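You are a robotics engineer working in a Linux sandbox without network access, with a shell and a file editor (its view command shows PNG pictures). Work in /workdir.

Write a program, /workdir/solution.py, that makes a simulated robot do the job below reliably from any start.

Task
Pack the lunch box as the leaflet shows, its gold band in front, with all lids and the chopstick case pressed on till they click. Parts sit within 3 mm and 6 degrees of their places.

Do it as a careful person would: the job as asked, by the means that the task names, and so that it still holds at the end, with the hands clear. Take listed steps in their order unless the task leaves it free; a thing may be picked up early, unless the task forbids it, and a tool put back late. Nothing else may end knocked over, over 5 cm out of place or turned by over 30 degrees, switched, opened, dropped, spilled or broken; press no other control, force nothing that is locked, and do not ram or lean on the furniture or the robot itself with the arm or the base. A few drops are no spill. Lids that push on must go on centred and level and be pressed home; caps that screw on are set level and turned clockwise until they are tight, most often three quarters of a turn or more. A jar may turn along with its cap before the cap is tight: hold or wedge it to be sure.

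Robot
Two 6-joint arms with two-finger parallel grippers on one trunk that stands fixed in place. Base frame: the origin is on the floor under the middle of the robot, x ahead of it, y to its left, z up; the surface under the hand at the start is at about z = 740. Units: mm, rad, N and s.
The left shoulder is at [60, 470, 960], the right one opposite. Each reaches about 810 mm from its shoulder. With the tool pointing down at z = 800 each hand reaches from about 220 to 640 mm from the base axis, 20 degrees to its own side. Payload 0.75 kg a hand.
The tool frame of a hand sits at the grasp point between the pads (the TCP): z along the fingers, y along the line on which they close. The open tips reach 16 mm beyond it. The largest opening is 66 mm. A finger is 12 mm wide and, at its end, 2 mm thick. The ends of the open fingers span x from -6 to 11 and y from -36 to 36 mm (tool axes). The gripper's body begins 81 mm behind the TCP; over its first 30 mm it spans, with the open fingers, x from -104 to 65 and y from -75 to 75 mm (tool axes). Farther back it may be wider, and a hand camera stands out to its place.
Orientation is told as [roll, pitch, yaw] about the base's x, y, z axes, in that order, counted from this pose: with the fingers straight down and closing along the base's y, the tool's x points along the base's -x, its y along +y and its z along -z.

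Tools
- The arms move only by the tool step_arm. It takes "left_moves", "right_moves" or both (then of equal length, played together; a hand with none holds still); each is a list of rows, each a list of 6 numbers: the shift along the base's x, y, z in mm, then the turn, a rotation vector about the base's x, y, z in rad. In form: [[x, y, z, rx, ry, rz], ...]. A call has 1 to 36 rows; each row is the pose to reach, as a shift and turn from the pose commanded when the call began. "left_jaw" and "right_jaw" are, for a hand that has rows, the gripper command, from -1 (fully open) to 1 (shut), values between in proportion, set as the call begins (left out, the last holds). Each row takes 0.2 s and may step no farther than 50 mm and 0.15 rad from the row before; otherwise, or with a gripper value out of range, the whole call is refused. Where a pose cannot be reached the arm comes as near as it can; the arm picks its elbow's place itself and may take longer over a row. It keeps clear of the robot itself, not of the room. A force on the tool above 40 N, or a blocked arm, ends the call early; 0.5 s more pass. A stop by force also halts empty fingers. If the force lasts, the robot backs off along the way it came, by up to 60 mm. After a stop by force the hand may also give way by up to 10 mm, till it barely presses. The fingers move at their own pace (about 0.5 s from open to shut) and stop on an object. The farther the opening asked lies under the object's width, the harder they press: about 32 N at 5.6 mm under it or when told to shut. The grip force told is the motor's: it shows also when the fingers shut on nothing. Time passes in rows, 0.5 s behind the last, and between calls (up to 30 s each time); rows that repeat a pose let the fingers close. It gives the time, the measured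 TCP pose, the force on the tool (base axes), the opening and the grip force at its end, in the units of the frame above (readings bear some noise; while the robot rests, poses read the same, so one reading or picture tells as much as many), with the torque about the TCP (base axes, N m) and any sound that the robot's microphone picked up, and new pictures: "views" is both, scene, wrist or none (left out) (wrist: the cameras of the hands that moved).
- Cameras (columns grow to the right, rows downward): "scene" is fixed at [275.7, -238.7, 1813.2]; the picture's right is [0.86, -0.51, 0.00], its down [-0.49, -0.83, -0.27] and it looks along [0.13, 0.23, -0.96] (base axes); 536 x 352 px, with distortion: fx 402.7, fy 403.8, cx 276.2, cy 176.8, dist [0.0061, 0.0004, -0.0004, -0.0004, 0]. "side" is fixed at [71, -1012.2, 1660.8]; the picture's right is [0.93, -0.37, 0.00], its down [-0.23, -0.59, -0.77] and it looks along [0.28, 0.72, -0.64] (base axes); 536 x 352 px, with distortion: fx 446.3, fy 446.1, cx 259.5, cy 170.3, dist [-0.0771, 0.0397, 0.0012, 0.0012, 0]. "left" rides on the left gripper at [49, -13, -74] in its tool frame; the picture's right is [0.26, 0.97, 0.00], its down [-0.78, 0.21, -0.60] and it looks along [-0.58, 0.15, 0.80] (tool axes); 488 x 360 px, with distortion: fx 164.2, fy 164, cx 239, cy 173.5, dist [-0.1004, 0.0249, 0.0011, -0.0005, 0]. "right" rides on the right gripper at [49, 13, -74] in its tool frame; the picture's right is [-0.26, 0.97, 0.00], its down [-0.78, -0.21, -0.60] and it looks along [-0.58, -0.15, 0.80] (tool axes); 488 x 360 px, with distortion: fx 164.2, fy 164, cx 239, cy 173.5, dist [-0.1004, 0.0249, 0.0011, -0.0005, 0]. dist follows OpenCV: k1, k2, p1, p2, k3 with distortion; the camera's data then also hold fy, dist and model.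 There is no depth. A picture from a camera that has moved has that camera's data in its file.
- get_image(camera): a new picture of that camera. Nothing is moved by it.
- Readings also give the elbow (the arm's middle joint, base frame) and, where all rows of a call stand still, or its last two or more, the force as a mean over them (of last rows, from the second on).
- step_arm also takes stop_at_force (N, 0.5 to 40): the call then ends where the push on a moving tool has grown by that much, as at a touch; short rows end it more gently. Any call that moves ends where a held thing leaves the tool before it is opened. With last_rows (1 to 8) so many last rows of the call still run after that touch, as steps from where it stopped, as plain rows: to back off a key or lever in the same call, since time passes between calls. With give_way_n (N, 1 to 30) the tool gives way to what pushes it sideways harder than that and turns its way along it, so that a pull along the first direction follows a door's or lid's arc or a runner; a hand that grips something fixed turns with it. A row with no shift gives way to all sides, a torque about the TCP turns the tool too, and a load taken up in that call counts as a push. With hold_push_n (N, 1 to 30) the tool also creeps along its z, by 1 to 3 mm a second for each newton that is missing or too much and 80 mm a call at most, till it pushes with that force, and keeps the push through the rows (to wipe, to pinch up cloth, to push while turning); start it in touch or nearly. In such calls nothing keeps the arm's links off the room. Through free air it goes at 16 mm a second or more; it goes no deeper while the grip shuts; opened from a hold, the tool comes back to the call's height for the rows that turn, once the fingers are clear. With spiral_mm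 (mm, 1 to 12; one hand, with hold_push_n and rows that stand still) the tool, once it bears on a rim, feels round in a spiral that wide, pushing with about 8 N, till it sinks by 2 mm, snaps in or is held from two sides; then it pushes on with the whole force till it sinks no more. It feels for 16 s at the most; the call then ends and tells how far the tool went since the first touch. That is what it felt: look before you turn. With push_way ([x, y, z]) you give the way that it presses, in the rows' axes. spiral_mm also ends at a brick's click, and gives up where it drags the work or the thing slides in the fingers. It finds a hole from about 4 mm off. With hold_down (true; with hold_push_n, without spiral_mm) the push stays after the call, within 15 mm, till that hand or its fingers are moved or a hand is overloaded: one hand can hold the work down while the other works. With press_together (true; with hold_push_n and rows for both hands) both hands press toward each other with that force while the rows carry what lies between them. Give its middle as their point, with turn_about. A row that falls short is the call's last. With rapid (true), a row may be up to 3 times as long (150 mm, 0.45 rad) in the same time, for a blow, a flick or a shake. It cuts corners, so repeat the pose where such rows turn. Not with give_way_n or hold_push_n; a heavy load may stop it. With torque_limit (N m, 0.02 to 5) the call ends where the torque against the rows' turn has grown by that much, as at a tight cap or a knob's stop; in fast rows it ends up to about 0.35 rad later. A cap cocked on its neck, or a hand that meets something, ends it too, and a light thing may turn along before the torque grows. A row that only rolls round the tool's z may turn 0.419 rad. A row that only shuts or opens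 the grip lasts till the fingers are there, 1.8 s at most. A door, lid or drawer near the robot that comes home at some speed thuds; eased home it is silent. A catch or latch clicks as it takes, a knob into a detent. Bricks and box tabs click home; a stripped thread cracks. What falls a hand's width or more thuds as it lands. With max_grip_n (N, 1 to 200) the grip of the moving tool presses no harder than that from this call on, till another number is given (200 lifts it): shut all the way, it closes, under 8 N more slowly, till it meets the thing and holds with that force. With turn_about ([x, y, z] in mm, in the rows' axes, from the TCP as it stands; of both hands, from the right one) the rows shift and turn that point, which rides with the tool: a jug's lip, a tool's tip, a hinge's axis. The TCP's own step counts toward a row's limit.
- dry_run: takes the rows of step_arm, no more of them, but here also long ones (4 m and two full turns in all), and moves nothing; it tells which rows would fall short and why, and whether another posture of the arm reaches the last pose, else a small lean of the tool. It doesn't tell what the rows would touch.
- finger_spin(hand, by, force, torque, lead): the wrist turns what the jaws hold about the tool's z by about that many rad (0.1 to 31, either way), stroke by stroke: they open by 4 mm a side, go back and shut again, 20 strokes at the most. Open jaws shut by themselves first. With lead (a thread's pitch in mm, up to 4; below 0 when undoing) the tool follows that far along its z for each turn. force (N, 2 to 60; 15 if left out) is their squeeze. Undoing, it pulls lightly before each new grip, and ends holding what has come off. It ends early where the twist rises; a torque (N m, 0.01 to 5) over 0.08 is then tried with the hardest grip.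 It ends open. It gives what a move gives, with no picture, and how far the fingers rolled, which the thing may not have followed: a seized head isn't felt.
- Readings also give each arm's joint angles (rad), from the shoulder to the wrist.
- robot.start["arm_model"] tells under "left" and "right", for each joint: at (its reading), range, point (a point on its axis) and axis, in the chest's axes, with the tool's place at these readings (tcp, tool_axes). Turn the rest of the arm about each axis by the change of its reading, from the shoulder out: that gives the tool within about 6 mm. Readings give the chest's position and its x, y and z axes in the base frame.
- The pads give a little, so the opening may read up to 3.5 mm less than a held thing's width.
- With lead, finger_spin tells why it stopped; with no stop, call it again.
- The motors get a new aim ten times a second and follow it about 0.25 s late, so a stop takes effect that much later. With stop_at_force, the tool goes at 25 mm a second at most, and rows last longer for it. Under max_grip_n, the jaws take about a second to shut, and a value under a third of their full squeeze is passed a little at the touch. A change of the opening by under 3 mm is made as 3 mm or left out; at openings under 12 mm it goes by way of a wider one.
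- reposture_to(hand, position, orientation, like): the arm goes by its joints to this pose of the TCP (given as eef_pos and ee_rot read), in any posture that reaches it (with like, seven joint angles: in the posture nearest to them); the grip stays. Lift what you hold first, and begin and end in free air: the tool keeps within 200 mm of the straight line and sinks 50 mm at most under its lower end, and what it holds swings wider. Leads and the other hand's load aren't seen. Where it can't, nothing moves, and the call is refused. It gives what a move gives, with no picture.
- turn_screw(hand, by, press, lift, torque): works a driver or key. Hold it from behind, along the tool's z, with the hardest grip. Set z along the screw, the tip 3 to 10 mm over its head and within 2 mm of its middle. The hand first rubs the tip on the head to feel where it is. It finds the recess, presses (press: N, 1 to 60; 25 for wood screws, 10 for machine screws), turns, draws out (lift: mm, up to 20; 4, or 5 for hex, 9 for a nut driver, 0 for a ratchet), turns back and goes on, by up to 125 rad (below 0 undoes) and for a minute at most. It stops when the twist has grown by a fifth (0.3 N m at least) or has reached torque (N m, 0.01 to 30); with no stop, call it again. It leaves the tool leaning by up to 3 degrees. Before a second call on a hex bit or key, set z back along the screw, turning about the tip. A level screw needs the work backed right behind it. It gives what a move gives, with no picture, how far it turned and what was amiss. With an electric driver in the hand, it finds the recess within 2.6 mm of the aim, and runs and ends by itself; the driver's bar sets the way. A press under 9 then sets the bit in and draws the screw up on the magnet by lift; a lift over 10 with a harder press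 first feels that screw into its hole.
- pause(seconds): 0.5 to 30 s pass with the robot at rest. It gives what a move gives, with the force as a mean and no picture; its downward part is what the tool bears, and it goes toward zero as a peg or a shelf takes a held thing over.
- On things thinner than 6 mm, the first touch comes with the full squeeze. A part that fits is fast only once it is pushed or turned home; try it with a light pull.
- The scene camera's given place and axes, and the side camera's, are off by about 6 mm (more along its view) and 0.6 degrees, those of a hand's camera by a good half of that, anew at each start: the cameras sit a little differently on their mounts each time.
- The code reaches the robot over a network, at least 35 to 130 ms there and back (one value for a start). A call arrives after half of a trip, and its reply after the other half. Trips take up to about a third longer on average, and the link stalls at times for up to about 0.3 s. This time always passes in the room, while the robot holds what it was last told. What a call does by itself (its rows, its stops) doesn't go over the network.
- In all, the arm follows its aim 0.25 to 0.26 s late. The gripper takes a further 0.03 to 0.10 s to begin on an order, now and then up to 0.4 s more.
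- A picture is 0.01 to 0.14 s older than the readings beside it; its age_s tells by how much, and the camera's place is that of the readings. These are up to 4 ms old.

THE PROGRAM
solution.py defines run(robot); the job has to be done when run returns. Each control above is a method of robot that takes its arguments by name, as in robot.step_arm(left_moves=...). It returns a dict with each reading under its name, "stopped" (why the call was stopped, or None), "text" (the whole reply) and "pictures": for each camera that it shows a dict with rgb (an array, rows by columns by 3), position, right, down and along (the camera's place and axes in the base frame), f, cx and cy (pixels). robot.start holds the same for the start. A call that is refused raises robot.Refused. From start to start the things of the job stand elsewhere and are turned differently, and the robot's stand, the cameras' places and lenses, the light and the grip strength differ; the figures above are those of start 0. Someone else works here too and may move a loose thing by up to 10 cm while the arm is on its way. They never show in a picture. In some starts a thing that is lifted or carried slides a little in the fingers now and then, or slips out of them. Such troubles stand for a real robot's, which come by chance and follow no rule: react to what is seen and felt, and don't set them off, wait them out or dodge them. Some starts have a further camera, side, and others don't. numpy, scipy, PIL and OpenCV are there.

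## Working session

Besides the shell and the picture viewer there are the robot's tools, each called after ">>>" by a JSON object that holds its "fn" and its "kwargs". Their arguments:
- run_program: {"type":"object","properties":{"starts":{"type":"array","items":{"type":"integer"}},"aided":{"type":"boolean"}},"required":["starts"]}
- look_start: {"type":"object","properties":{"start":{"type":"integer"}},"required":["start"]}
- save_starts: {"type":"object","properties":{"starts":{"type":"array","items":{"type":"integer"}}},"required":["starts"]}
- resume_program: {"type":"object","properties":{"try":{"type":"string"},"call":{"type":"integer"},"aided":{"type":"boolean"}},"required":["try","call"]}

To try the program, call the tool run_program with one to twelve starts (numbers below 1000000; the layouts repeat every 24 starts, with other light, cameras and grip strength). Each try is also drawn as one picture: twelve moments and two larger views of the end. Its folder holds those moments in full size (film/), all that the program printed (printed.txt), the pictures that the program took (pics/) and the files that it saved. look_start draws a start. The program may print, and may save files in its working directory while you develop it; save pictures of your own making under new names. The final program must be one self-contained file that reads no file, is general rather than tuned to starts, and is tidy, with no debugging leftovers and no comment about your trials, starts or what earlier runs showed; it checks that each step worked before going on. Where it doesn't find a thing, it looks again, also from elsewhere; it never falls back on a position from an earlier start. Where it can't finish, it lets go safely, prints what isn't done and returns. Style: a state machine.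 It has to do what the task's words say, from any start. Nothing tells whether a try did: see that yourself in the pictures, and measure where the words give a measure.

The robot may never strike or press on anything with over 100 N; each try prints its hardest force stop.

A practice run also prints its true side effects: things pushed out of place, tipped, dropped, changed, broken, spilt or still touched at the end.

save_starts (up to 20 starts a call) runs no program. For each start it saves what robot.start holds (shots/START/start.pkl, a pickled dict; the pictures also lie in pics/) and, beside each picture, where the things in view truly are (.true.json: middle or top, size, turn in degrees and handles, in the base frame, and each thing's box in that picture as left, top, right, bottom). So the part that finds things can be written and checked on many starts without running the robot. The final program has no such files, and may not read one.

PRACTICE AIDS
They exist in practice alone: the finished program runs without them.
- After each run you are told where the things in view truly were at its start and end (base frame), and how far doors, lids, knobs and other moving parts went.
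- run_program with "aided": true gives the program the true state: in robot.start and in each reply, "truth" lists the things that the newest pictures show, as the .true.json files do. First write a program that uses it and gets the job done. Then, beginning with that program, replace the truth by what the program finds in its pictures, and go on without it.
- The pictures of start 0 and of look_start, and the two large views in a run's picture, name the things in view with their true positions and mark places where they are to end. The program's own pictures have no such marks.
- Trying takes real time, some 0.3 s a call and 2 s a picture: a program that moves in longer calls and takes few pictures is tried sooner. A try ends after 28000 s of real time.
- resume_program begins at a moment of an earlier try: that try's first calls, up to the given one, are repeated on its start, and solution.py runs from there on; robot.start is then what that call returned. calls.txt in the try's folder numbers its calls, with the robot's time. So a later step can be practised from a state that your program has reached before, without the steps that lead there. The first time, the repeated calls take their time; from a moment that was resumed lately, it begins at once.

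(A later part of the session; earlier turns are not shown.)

>>> {"fn": "run_program", "kwargs": {"starts": [7,12], "aided": true}}

```text
start 7: the program ran to its end; ended at 584 s after 321 calls; force stops 0; side effects: none; picture: runs/021_start7/film.png
truly, at the start (base frame, mm): lunch box middle [462.0, -33.0, 767.0], turned -92.0 degrees; long divider middle [529.0, 234.0, 767.0], turned -95.0 degrees; short divider middle [481.0, 238.0, 767.0], turned -95.0 degrees; small croquette middle [306.0, 300.0, 757.0], turned -99.0 degrees; small croquette middle [385.0, 287.0, 757.0], turned -99.0 degrees; chicken bite middle [295.0, 232.0, 760.0], turned -99.0 degrees; chicken bite middle [374.0, 219.0, 760.0], turned -99.0 degrees; rice roll slice middle [284.0, 166.0, 755.0], turned -99.0 degrees; rice roll slice middle [363.0, 153.0, 755.0], turned -99.0 degrees; kimchi cup middle [259.0, -22.0, 754.0], turned -60.0 degrees; kimchi cup middle [297.0, 53.0, 754.0], turned 122.0 degrees; cup lid middle [254.0, -103.0, 745.0], turned -56.0 degrees; cup lid middle [330.0, -170.0, 745.0], turned -173.0 degrees; lunch box lid middle [465.0, -289.0, 757.0], turned -90.0 degrees; chopstick case middle [286.0, -327.0, 749.0], turned -75.0 degrees; steel food tray middle [335.0, 226.0, 745.0], turned -99.0 degrees
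truly, at the end (base frame, mm): lunch box middle [301.0, -16.0, 767.0], turned -97.0 degrees; long divider middle [529.0, 234.0, 767.0], turned -95.0 degrees; short divider middle [481.0, 238.0, 767.0], turned -95.0 degrees; small croquette middle [306.0, 300.0, 757.0], turned -99.0 degrees; small croquette middle [385.0, 287.0, 757.0], turned -99.0 degrees; chicken bite middle [295.0, 232.0, 760.0], turned -99.0 degrees; chicken bite middle [374.0, 219.0, 760.0], turned -99.0 degrees; rice roll slice middle [284.0, 166.0, 755.0], turned -99.0 degrees; rice roll slice middle [363.0, 153.0, 755.0], turned -99.0 degrees; kimchi cup middle [410.0, -317.0, 765.0], turned -45.0 degrees; kimchi cup middle [409.0, -259.0, 765.0], turned 78.0 degrees; cup lid middle [522.0, -374.0, 756.0], turned -56.0 degrees; cup lid middle [407.0, -201.0, 756.0], turned -161.0 degrees; lunch box lid middle [465.0, -289.0, 757.0], turned -90.0 degrees; chopstick case middle [286.0, -327.0, 749.0], turned -75.0 degrees; pizza box lid flap middle [408.0, -480.0, 741.0], turned to 0.0 degrees (shut 90.0, open 0.0)
truly, parts that move: pizza box lid flap turns from 90 (shut) to 0 (open) degrees: 0 at the start, 0 to 0 on the way, 0 at the end
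Giving up: the box cannot be brought within reach.
Not done: the long divider is not packed.
Not done: the short divider is not packed.
Not done: the croquette is not packed.
Not done: the croquette is not packed.
Not done: the chicken bite is not packed.
Not done: the chicken bite is not packed.
Not done: the rice roll is not packed.
Not done: the rice roll is not packed.
Not done: the kimchi cup is not packed.
Not done: the kimchi cup is not packed.
Not done: the cup lid is not packed.
Not done: the cup lid is not packed.
Not done: the box lid is not packed.
Not done: the chopstick case is not packed.

start 12: the program ran to its end; ended at 1952 s after 1148 calls; force stops 0; side effects: none; picture: runs/021_start12/film.png
truly, at the start (base frame, mm): lunch box middle [514.0, -86.0, 767.0], turned -90.0 degrees; long divider middle [669.0, 179.0, 767.0], turned -90.0 degrees; short divider middle [621.0, 180.0, 767.0], turned -90.0 degrees; small croquette middle [379.0, 234.0, 757.0], turned -83.0 degrees; small croquette middle [458.0, 243.0, 757.0], turned -83.0 degrees; chicken bite middle [388.0, 165.0, 760.0], turned -83.0 degrees; chicken bite middle [467.0, 175.0, 760.0], turned -83.0 degrees; rice roll slice middle [396.0, 99.0, 755.0], turned -83.0 degrees; rice roll slice middle [476.0, 108.0, 755.0], turned -83.0 degrees; kimchi cup middle [375.0, -31.0, 754.0], turned 129.0 degrees; kimchi cup middle [344.0, -315.0, 754.0], turned -126.0 degrees; cup lid middle [373.0, -124.0, 745.0], turned -89.0 degrees; cup lid middle [347.0, -215.0, 745.0], turned -73.0 degrees; lunch box lid middle [564.0, -347.0, 757.0], turned -94.0 degrees; chopstick case middle [431.0, -370.0, 749.0], turned -93.0 degrees; steel food tray middle [428.0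, 171.0, 745.0], turned -83.0 degrees
truly, at the end (base frame, mm): lunch box middle [378.0, -79.0, 767.0], turned -90.0 degrees; long divider middle [378.0, -79.0, 767.0], turned -90.0 degrees; short divider middle [378.0, -79.0, 767.0], turned -1.0 degrees; small croquette middle [420.0, -49.0, 757.0], turned -91.0 degrees; small croquette middle [422.0, 2.0, 757.0], turned -91.0 degrees; chicken bite middle [420.0, -158.0, 760.0], turned -92.0 degrees; chicken bite middle [420.0, -108.0, 760.0], turned -90.0 degrees; rice roll slice middle [336.0, -47.0, 755.0], turned -91.0 degrees; rice roll slice middle [337.0, 5.0, 755.0], turned -91.0 degrees; kimchi cup middle [334.0, -158.0, 758.0], turned 156.0 degrees; kimchi cup middle [336.0, -107.0, 758.0], turned -53.0 degrees; cup lid middle [336.0, -107.0, 771.0], turned -45.0 degrees; cup lid middle [334.0, -158.0, 771.0], turned 16.0 degrees; lunch box lid middle [378.0, -79.0, 804.0], turned -90.0 degrees; chopstick case middle [378.0, -79.0, 824.0], turned -91.0 degrees; pizza box left lid wing middle [412.0, -627.0, 741.0], turned to 0.0 degrees (shut 90.0, open 0.0)
truly, parts that move: pizza box left lid wing turns from 90 (shut) to 0 (open) degrees: 0 at the start, 0 to 0 on the way, 0 at the end; pizza box lid flap turns from 90 (shut) to 0 (open) degrees: 0 at the start, 0 to 0 on the way, 0 at the end
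```

```bash
cd /workdir; ls; ls src runs; wc -l src/*.py; cat runs/021_start7/dbg.txt | cut -c1-220 | head -100
```

```text
__pycache__
core.py
dev.py
harness.py
kin.py
pics
runs
shots
solution.py
src
start0
tmp
runs:
004_start10
006_start58
008_start33
008_start9
010_start9
011_start0
011_start23
011_start9
012_start3
013_start3
014_start7
015_start7
016_start7
017_start7
018_start3
018_start7
019_start7
020_start7
021_start12
021_start7

src:
a_base.py
b_arm.py
build.sh
c_view.py
d_box.py
e_parts.py
f_scene.py
g_plan.py
h_job.py
  102 src/a_base.py
  212 src/b_arm.py
  273 src/c_view.py
  181 src/d_box.py
  193 src/e_parts.py
  162 src/f_scene.py
  200 src/g_plan.py
  550 src/h_job.py
 1873 total
[0 0s] STATE survey 
[89 167s] cand long divider 0.75 [537.8 230.  743.9] 0.82 438
[89 167s] cand short divider 0.66 [488.6 233.3 744.4] 0.48 198
[89 167s] cand croquette 0.94 [314.  297.8 743.9] 1.0 164
[89 167s] cand croquette 0.93 [393.6 281.5 743.8] 0.93 155
[89 167s] cand chicken bite 0.92 [304.4 228.2 743.9] 0.95 157
[89 167s] cand chicken bite 0.92 [383.3 214.4 743.9] 0.98 161
[89 167s] cand rice roll 0.7 [ 644.2 -611.6  744. ] 0.3 34
[89 167s] cand rice roll 0.57 [371.7 149.9 744. ] 0.67 80
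[89 167s] cand rice roll 0.7 [ 644.2 -611.6  744. ] 0.3 34
[89 167s] cand rice roll 0.53 [ 701.  -654.6  744. ] 0.19 22
[89 167s] cand rice roll 0.5 [604.8  73.1 744. ] 0.25 32
[89 167s] cand rice roll 0.45 [292.6 162.6 744.1] 0.56 83
[89 167s] cand kimchi cup 0.91 [265.1 -22.3 740.1] 0.74 86
[89 167s] cand kimchi cup 0.9 [304.3  50.6 739.9] 0.77 92
[89 167s] cand cup lid 0.95 [ 335.  -171.2  739.9] 0.99 168
[89 167s] cand cup lid 0.95 [ 260.1 -104.1  740.2] 1.0 157
[89 167s] cand box lid 0.88 [ 468.9 -291.8  739.9] 0.99 209
[89 167s] cand chopstick case 0.89 [ 288.7 -327.4  738.3] 0.92 347
[109 211s] cand long divider 0.68 [536.3 229.6 745.5] 0.88 476
[109 211s] cand short divider 0.62 [488.8 235.  745.5] 0.73 284
[109 211s] cand croquette 0.94 [313.1 297.4 743.9] 0.98 166
[109 211s] cand croquette 0.93 [391.6 284.5 743.8] 0.99 166
[109 211s] cand chicken bite 0.92 [301.8 229.4 743.9] 0.99 159
[109 211s] cand chicken bite 0.92 [379.9 215.6 743.9] 1.0 165
[109 211s] cand rice roll 0.66 [ 646. -613.  744.] 0.24 28
[109 211s] cand rice roll 0.54 [370.7 148.4 743.9] 0.87 105
[109 211s] cand rice roll 0.66 [ 646. -613.  744.] 0.24 28
[109 211s] cand rice roll 0.53 [ 703.9 -654.6  744. ] 0.13 12
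[109 211s] cand rice roll 0.5 [604.8  73.1 744. ] 0.25 32
[109 211s] cand rice roll 0.45 [292.2 162.4 744. ] 0.71 109
[109 211s] cand kimchi cup 0.91 [265.1 -22.1 740. ] 0.9 114
[109 211s] cand kimchi cup 0.91 [303.9  49.1 740.1] 0.82 99
[109 211s] cand cup lid 0.95 [ 334.4 -171.   739.6] 1.0 171
[109 211s] cand cup lid 0.95 [ 260.1 -103.9  740.1] 1.0 158
[109 211s] cand box lid 0.88 [ 468.8 -291.7  739.8] 1.0 212
[109 211s] cand chopstick case 0.89 [ 287.6 -327.   739.7] 0.83 306
[109 211s] station [298. -24. 740.] 0.0 [ 1.2  1.4  4.5  4.3 10.   3.9  2.5  2.8]
[109 211s] station [300.6 -15.  740. ] -6.000000000000001 [1.3 1.3 4.5 4.3 8.7 3.7 2.3 2.3]
[109 211s] station [303.2 -15.  740. ] -12.000000000000002 [1.3 1.2 4.6 4.4 9.6 4.  2.7 2.3]
[109 211s] station [305.9 -27.  740. ] -18.0 [ 1.4  1.2  4.9  4.5 13.3  5.   3.   2.2]
[109 211s] station [308.5 -33.  740. ] -24.000000000000004 [ 1.5  1.2  5.3  4.7 15.   6.8  3.1  2.2]
[109 211s] STATE level_tray 
[117 242s]   sink 2.0 [ 1.   0.4 -2.4] [0.9, 0.0, 2.6] 0.0
[118 242s]   sink 4.0 [ 1.   0.4 -3.7] [1.2, -0.3, 3.6] 0.0
[119 244s]   sink 6.0 [ 0.8  0.5 -6. ] [1.8, -0.1, 5.7] 0.0
[120 244s]   sink 8.0 [ 0.9  0.5 -6.1] [-0.3, 1.8, 13.9] 0.0
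[120 244s] level left -1.15 [346.8 256.6 744. ]
[122 249s] STATE clear_way 
[122 249s] STATE approach kimchi cup
[122 249s] plan right 0.7 [ 0.  0. 21.] 0.0 False
[126 257s] part kimchi cup right [ 0.9 -0.4  0.3 -0. ] 0.96 47
[126 257s] STATE take kimchi cup
[129 260s] part kimchi cup right [-0.1  0.1  0.1 -0. ] 1.0 48
[134 272s] gripped 39.4 5.1 [-1.3 -0.2 -0.9 -0.1  0.4 -0.2]
[136 276s] STATE carry kimchi cup
[139 281s] held [0. 0. 0. 0. 0. 0.] ([0.42, 0.23], 14) 39.4
[139 281s] part box lid right [0. 0. 0. 0.] 0.0 0
[139 281s] STATE search_goal kimchi cup
[143 290s] cand box lid 0.83 [ 533.6 -146.2  740. ] 0.35 24
[143 290s] cand box lid 0.8 [ 416.8 -137.1  794. ] 0.32 21
[143 290s] cand box lid 0.73 [ 472.2 -292.7  740. ] 1.0 69
[143 290s] STATE carry kimchi cup
[147 299s] held [0. 0. 0. 0. 0. 0.] ([0.47, 0.29], 15) 39.4
[147 299s] part box lid right [0. 0. 0. 0.] 0.0 0
[151 304s] held [ 0.3 -0.   0.5  0.6  0.6  0. ] ([0.61, 0.69], 20) 39.4
[151 304s] part box lid right [-0.7  0.  -0.1  0.1] 0.7 7
[153 308s] over [ 0.4 -0.4  0.9 -0.1 -0.3 -0.5]
[153 308s] STATE set_down kimchi cup
[154 311s] down [ 0.3  0.7  0.5  0.1  0.  -0.5] 3.3
[158 317s] STATE inspect kimchi cup
[160 318s] part kimchi cup right [ 0.1  0.8 -0.2 -0. ] 1.0 49
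[160 318s] STATE next_step kimchi cup
[160 318s] STATE clear_way kimchi cup
[160 318s] STATE approach kimchi cup
[160 318s] plan right 0.8 [ 0.  0. 21.] 5.0 False
[163 324s] part kimchi cup right [ 1.3  3.5 -0.1  0. ] 1.0 48
[163 324s] STATE take kimchi cup
[166 327s] part kimchi cup right [-0.  -0.2  0.   0. ] 1.0 47
[170 337s] gripped 39.4 4.6 [-1.  -1.1 -1.2 -0.5  0.4  0.2]
[172 340s] STATE carry kimchi cup
[175 346s] held [ 0.5 -0.3  0.9 -0.2  0.7 -0. ] ([0.6, 0.47], 18) 39.4
[175 346s] part box lid right [0. 0. 0. 0.] 0.0 0
[175 346s] STATE search_goal kimchi cup
[179 355s] cand box lid 0.83 [ 533.7 -146.4  740. ] 0.35 24
[179 355s] cand box lid 0.8 [ 427.2 -137.7  794. ] 0.26 19
[179 355s] cand box lid 0.71 [ 472. -293.  740.] 1.0 69
[179 355s] STATE carry kimchi cup
[183 364s] held [ 0.4 -0.1  0.4 -0.2  0.3  0. ] ([0.63, 0.45], 19) 39.4
[183 364s] part box lid right [0.6 0.5 0.  0.1] 1.0 2
[187 369s] held [-0.1 -0.  -0.2 -0.1  0.1 -0. ] ([0.63, 0.52], 19) 39.4
[187 369s] part box lid right [-0.   0.8 -0.1 -0.1] 1.0 9
[190 375s] over [ 0.1  0.3  0.5 -0.  -0.2  0.5]
[190 375s] STATE set_down kimchi cup
[191 378s] down [-0.9  1.  -0.1  0.1  0.7  0.2] 4.6
[195 385s] STATE inspect kimchi cup
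[197 386s] part kimchi cup right [-0.5  0.8 -0.2 -0. ] 1.0 48
[197 386s] STATE next_step kimchi cup
[197 386s] STATE clear_way kimchi cup
[197 386s] STATE approach cup lid
```

```bash
cd /workdir; cat src/a_base.py src/b_arm.py
```

```text
"""Pack the lunch box as its leaflet shows.

The hand cameras first calibrate both arms against the box rim and the fingertips.  A state machine then
brings the box within reach of both arms and works through the leaflet, measuring each part just before it
is taken and again after it is put down.  Units are mm, rad and N; a pose is a pair (position, rotation).
"""
import contextlib
import itertools
from dataclasses import dataclass

import cv2
import numpy as np
from scipy.ndimage import map_coordinates
from scipy.optimize import least_squares
from scipy.spatial.transform import Rotation

TABLE = 740.0
UP = np.array([0.0, 0.0, 1.0])


class Failed(Exception):
    """A step could not be done; the message tells what is left undone."""


class Stopped(Exception):
    """A move was cut short: the hand met something, or lost what it held."""


# ---------------------------------------------------------------- geometry

def turn(vector):
    """Rotation matrix of a rotation vector."""
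    return cv2.Rodrigues(np.array(vector, float))[0]


def turn_of(matrix):
    """Rotation vector of a rotation matrix."""
    return Rotation.from_matrix(matrix).as_rotvec()


def rot_z(angle):
    c, s = np.cos(angle), np.sin(angle)
    return np.array([[c, -s, 0.0], [s, c, 0.0], [0.0, 0.0, 1.0]])


def rot_y(angle):
    c, s = np.cos(angle), np.sin(angle)
    return np.array([[c, 0.0, s], [0.0, 1.0, 0.0], [-s, 0.0, c]])


def wrap(angle, period=2 * np.pi):
    return (angle + period / 2) % period - period / 2


def length(vector):
    return float(np.linalg.norm(vector))


def distance(a, b):
    """How far two poses lie apart, seen from above."""
    return length((a[0] - b[0])[:2])


def flat_pose(x, y, z, yaw=0.0):
    return np.array([x, y, z], float), rot_z(yaw)


def yaw_of(pose):
    return float(np.arctan2(pose[1][1, 0], pose[1][0, 0]))


def compose(a, b):
    return a[0] + a[1] @ b[0], a[1] @ b[1]


def inverse(a):
    return -a[1].T @ a[0], a[1].T


def apply(pose, points):
    return pose[0] + np.asarray(points, float) @ pose[1].T


def nudged(pose, step):
    """The pose shifted by step[:3] and turned about its own origin by step[3:], in the outer axes."""
    return pose[0] + step[:3], turn(step[3:]) @ pose[1]


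def difference(a, b):
    """The step that nudges pose b into pose a."""
    return np.r_[a[0] - b[0], turn_of(a[1] @ b[1].T)]


def raised(pose, height):
    return pose[0] + height * UP, pose[1]


def hand_turn(yaw, lean=0.0):
    """Fingers down with the camera's side toward yaw; lean tips the hand over toward the camera's side."""
    return rot_z(yaw) @ rot_y(lean) @ np.diag([1.0, -1.0, -1.0])


# ---------------------------------------------------------------- the arms

UPPER_ARM = np.array([59.5, 0.0, 300.0])
FOREARM, HAND = 300.0, 200.0
ELBOW_OFFSET = np.arctan2(UPPER_ARM[0], UPPER_ARM[2])
MOST_REACH = 596.0                                  # shoulder to wrist, short of a straight elbow
JOINT_LOW = np.array([-2.9, -1.0, 0.3, -1.5, 0.25, -2.95])
JOINT_HIGH = np.array([2.9, 1.205, 2.6, 1.5, 2.15, 2.95])
OPEN = 66.0
MOST_PUSH = 35.0
TIP = np.array([2.5, 0.0, 16.0])                    # middle between the fingertips, tool axes
HAND_BODY = np.array(list(itertools.product((-104.0, 65.0), (-96.0, 96.0), (-81.0, -150.0))))
TRUNK_FRONT, TRUNK_TOP = 145.0, 980.0
SWING = np.array([0.014, 0.05, 0.04, 0.025, 0.03, 0.025])       # more than friction holds each joint back


def forward(shoulder, q):
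    swing = rot_z(q[0])
    fore = swing @ rot_y(q[1] + q[2])
    tool = fore @ rot_z(q[3]) @ rot_y(q[4]) @ rot_z(q[5])
    return shoulder + swing @ rot_y(q[1]) @ UPPER_ARM + FOREARM * fore[:, 2] + HAND * tool[:, 2], tool


def backward(shoulder, pose):
    """Joint angles (elbow up) for a tool pose."""
    wrist = pose[0] - HAND * pose[1][:, 2] - shoulder
    upper = length(UPPER_ARM)
    bend = np.arccos(np.clip((wrist @ wrist - upper ** 2 - FOREARM ** 2) / (2 * upper * FOREARM), -1, 1))
    swing = np.arctan2(wrist[1], wrist[0])
    lift = (np.arctan2(np.hypot(wrist[0], wrist[1]), wrist[2]) - ELBOW_OFFSET
            - np.arctan2(FOREARM * np.sin(bend), upper + FOREARM * np.cos(bend)))
    m = (rot_z(swing) @ rot_y(lift + bend + ELBOW_OFFSET)).T @ pose[1]
    return np.array([swing, lift, bend + ELBOW_OFFSET, np.arctan2(m[1, 2], m[0, 2]),
                     np.arccos(np.clip(m[2, 2], -1, 1)), np.arctan2(m[2, 1], -m[2, 0])])


class Arm:
    """One arm, moved by true poses: it makes up for its encoders' offsets and for its joints' friction."""

    def __init__(self, robot, side):
        self.robot, self.side = robot, side
        self.sign = 1 if side == "left" else -1
        self.shoulder = np.array([60.0, 470.0 * self.sign, 960.0])
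        self.base = self.shoulder, np.eye(3)        # where the shoulder truly is
        self.offset = np.zeros(6)                   # true joint angles less the read ones
        self.way = np.ones(6)                       # the way that each joint last moved
        self.trim = np.zeros((2, 6))                # learnt lag of each joint, going back and going forth
        self.doubt = np.diag([4.0, 0.006, 0.006]) ** 2      # about the shoulder's height and tilts
        self.tint = np.ones(3)                      # its camera's colour cast
        self.shut = self.clicked = False
        self.read(robot.start)
        self.aim = self.q                           # the readings that the joints were last led to
        self.command = forward(self.shoulder, self.q)
        picture = robot.start["pictures"][side]
        self.mount = compose(inverse(self.command), camera_pose(picture))

    def read(self, reply):
        self.reply = reply
        tool = Rotation.from_euler("xyz", reply[self.side + "_ee_rot"]).as_matrix() @ np.diag([-1.0, 1.0, -1.0])
        self.q = backward(self.shoulder, (np.array(reply[self.side + "_eef_pos"], float), tool))
        self.width = reply[self.side + "_gripper_width"]
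        self.push = reply[self.side + "_force"][2]
        self.clicked |= any(sound in str(reply.get("heard")) for sound in ("snap", "click"))

    @property
    def pose(self):
        return self.pose_at(self.q)

    def pose_at(self, q):
        """Where the tool truly is at these readings."""
        return compose(self.base, forward(0.0, q + self.offset))

    def joints(self, pose):
        """The readings at which the tool truly has this pose."""
        return backward(0.0, compose(inverse(self.base), pose)) - self.offset

    def margin(self, pose):
        """How well the pose lies within reach, roughly in mm; below zero it is out of reach."""
        room = MOST_REACH - length(pose[0] - HAND * pose[1][:, 2] - self.base[0])
        q = self.joints(pose)
        body = apply(forward(self.shoulder, q), HAND_BODY)
        trunk = np.maximum(body[:, 0] - TRUNK_FRONT, body[:, 2] - TRUNK_TOP).min()
        return min(room, trunk, 400 * (q - JOINT_LOW).min(), 400 * (JOINT_HIGH - q).min())

    def jacobian(self, q, point):
        """Step of a point that rides with the tool, and the tool's turn, for each radian of each joint."""
        def at(angles):
            return compose(self.pose_at(angles), (point, np.eye(3)))
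        return np.array([difference(at(q + 1e-4 * e), at(q)) for e in np.eye(6)]).T / 1e-4

    def lag(self, q, way):
        """How far the command has to lead joints that move this way."""
        pose = forward(self.shoulder, q)
        radius = length((pose[0] - HAND * pose[1][:, 2] - self.shoulder)[:2])
        back = np.array([-0.003, -radius * 7e-5, -0.011, -0.0015, -0.0025, -0.0025])
        forth = np.array([0.003, -0.003, -0.002, 0.0015, 0.0025, 0.0025])
        return np.where(way > 0, forth + self.trim[1], back + self.trim[0])

    def send(self, commands, **options):
        """Play commanded joint angles, one row each, split up where a row would be too long."""
        poses, last = [], self.command
        for q in commands:
            pose = forward(self.shoulder, q)
            step = difference(pose, last)
            parts = int(max(length(step[:3]) / 48, length(step[3:]) / 0.14)) + 1
            poses += [nudged(last, step * (i + 1) / parts) for i in range(parts)]
            last = pose
        while poses:
            count = len(poses) if len(poses) <= 36 else 18
            batch, poses = poses[:count], poses[count:]
            rows = [difference(pose, self.command).tolist() for pose in batch]
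            self.command = batch[-1]
            reply = self.robot.step_arm(**{self.side + "_moves": rows}, **options)
            self.read(reply)
            if reply["stopped"]:
                self.command, self.aim = forward(self.shoulder, self.q), self.q
                raise Stopped(reply["stopped"])
            if any("out of reach" in key for key in reply):
                self.restart()

    def restart(self):
        """Make the commanded pose known again, where the arm stands."""
        self.way, self.aim = np.ones(6), self.q
        self.command = forward(self.shoulder, self.q + self.lag(self.q, self.way))
        angles = Rotation.from_matrix(self.command[1] @ np.diag([-1.0, 1.0, -1.0])).as_euler("xyz")
        with contextlib.suppress(self.robot.Refused):
            self.read(self.robot.reposture_to(hand=self.side, position=self.command[0].tolist(),
                                              orientation=angles.tolist(), like=list(self.reply[self.side + "_joint angles"])))

    def follow(self, goals):
        """Lead the joints through these readings, and rest at the last."""
        command, last = backward(self.shoulder, self.command), self.aim
        commands = []
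        for q in goals:
            onward = (q - last) * self.way
            moving = (onward > 0) | (onward < -0.004)
            self.way = np.where(onward < -0.004, -self.way, self.way)
            command = np.where(moving, q + self.lag(q, self.way), command)
            last = np.where(moving, q, last)
            commands.append(command)
        self.aim = last
        self.send(commands + commands[-1:])

    def line(self, start, end, pace):
        """Readings along a straight line, pace mm a row; the wrist's roll goes the way that its joint allows."""
        a, b = self.joints(start), self.joints(end)
        roll = b[5] - a[5]
        step = difference((end[0], end[1] @ rot_z(-roll)), start)
        rows = int(max(length(step[:3]), 280 * length(step[3:]), 200 * abs(roll)) / pace) + 1
        path = []
        for share in np.arange(1, rows + 1) / rows:
            position, tool = nudged(start, step * share)
            path.append(self.joints((position, tool @ rot_z(roll * share))))
        return path

    def move(self, *poses, pace=30.0):
        """Go through these poses on straight lines, and ease into the last."""
        stops = (self.pose_at(self.aim),) + poses
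        path = [self.aim] + [q for a, b in zip(stops, poses) for q in self.line(a, b, pace)]
        self.follow(path[1:-1] + [path[-1] + share * (path[-2] - path[-1]) for share in (0.4, 0.1, 0.0)])

    def settle(self, pose, point=TIP, within=0.8, tries=4):
        """Come to a pose with each joint moving as it will on the way down, till a point of the tool is in place."""
        goal = self.joints(pose)
        down = self.joints(raised(pose, -40)) - goal
        for _ in range(tries):
            self.way, self.aim = np.where(abs(down) > 0.004, np.sign(down), 1.0), goal
            self.send([goal + self.lag(goal, self.way) - share * self.way * SWING
                       for share in (1.0, 0.7, 0.45, 0.3, 0.2, 0.1, 0.0, 0.0)])
            self.trim[(self.way > 0).astype(int), range(6)] += 0.6 * np.clip(goal - self.q, -0.01, 0.01)
            error = apply(self.pose, point) - apply(pose, point)
            if length(error[:2]) < within and abs(error[2]) < 2 * within:
                break

    def sink(self, depth, force, step=1.5):
        """Go straight down, by depth at most, till the push has grown by force or something clicks.

        Once the tool is held up, each joint is led on by its share of an upright push, so that nothing is dragged.
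        """
        start, free, clicked = self.pose_at(self.aim), self.push, self.clicked
        slope = self.jacobian(self.aim, TIP)[2]
        lead = 0.0
        while self.clicked == clicked and self.push < min(free + force, MOST_PUSH) and lead < depth + force:
            sunk = start[0][2] - self.pose[0][2]
            if sunk > depth - step / 2:
                break
            lead += step if self.push < 20 else 1.0
            sunk = min(lead, sunk + step)
            self.follow([self.joints(raised(start, -sunk)) - (lead - sunk) * slope / (slope @ slope)])
            say('  sink', round(lead, 1), self.pose[0] - start[0], self.reply[self.side + '_force'], self.width) #dbg
            free = min(free, self.push)

    def level(self, point, gap):
        """Raise and tilt the shoulder's model, given that at this point the fingertips truly lie lower by gap."""
        lever = point - self.base[0]
        slope = np.array([1.0, lever[1], -lever[0]])
        gain = self.doubt @ slope / (slope @ self.doubt @ slope + 0.2)
        self.doubt = self.doubt - np.outer(gain, slope @ self.doubt)
        self.base = nudged(self.base, np.r_[0, 0, -gain * gap, 0])

    def grip(self, width, force=200.0, rows=3):
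        """Set the opening, or shut with width 0, and wait for the fingers."""
        jaw = float(np.clip(1 - width / 33.0, -1, 1))
        self.shut = width == 0
        self.send([backward(self.shoulder, self.command)] * rows, max_grip_n=force, **{self.side + "_jaw": jaw})

    def look(self):
        """A picture from this hand, at rest."""
        self.read(self.robot.pause(seconds=0.5))
        return View(self.robot.get_image(camera=self.side)["pictures"][self.side], self)
```

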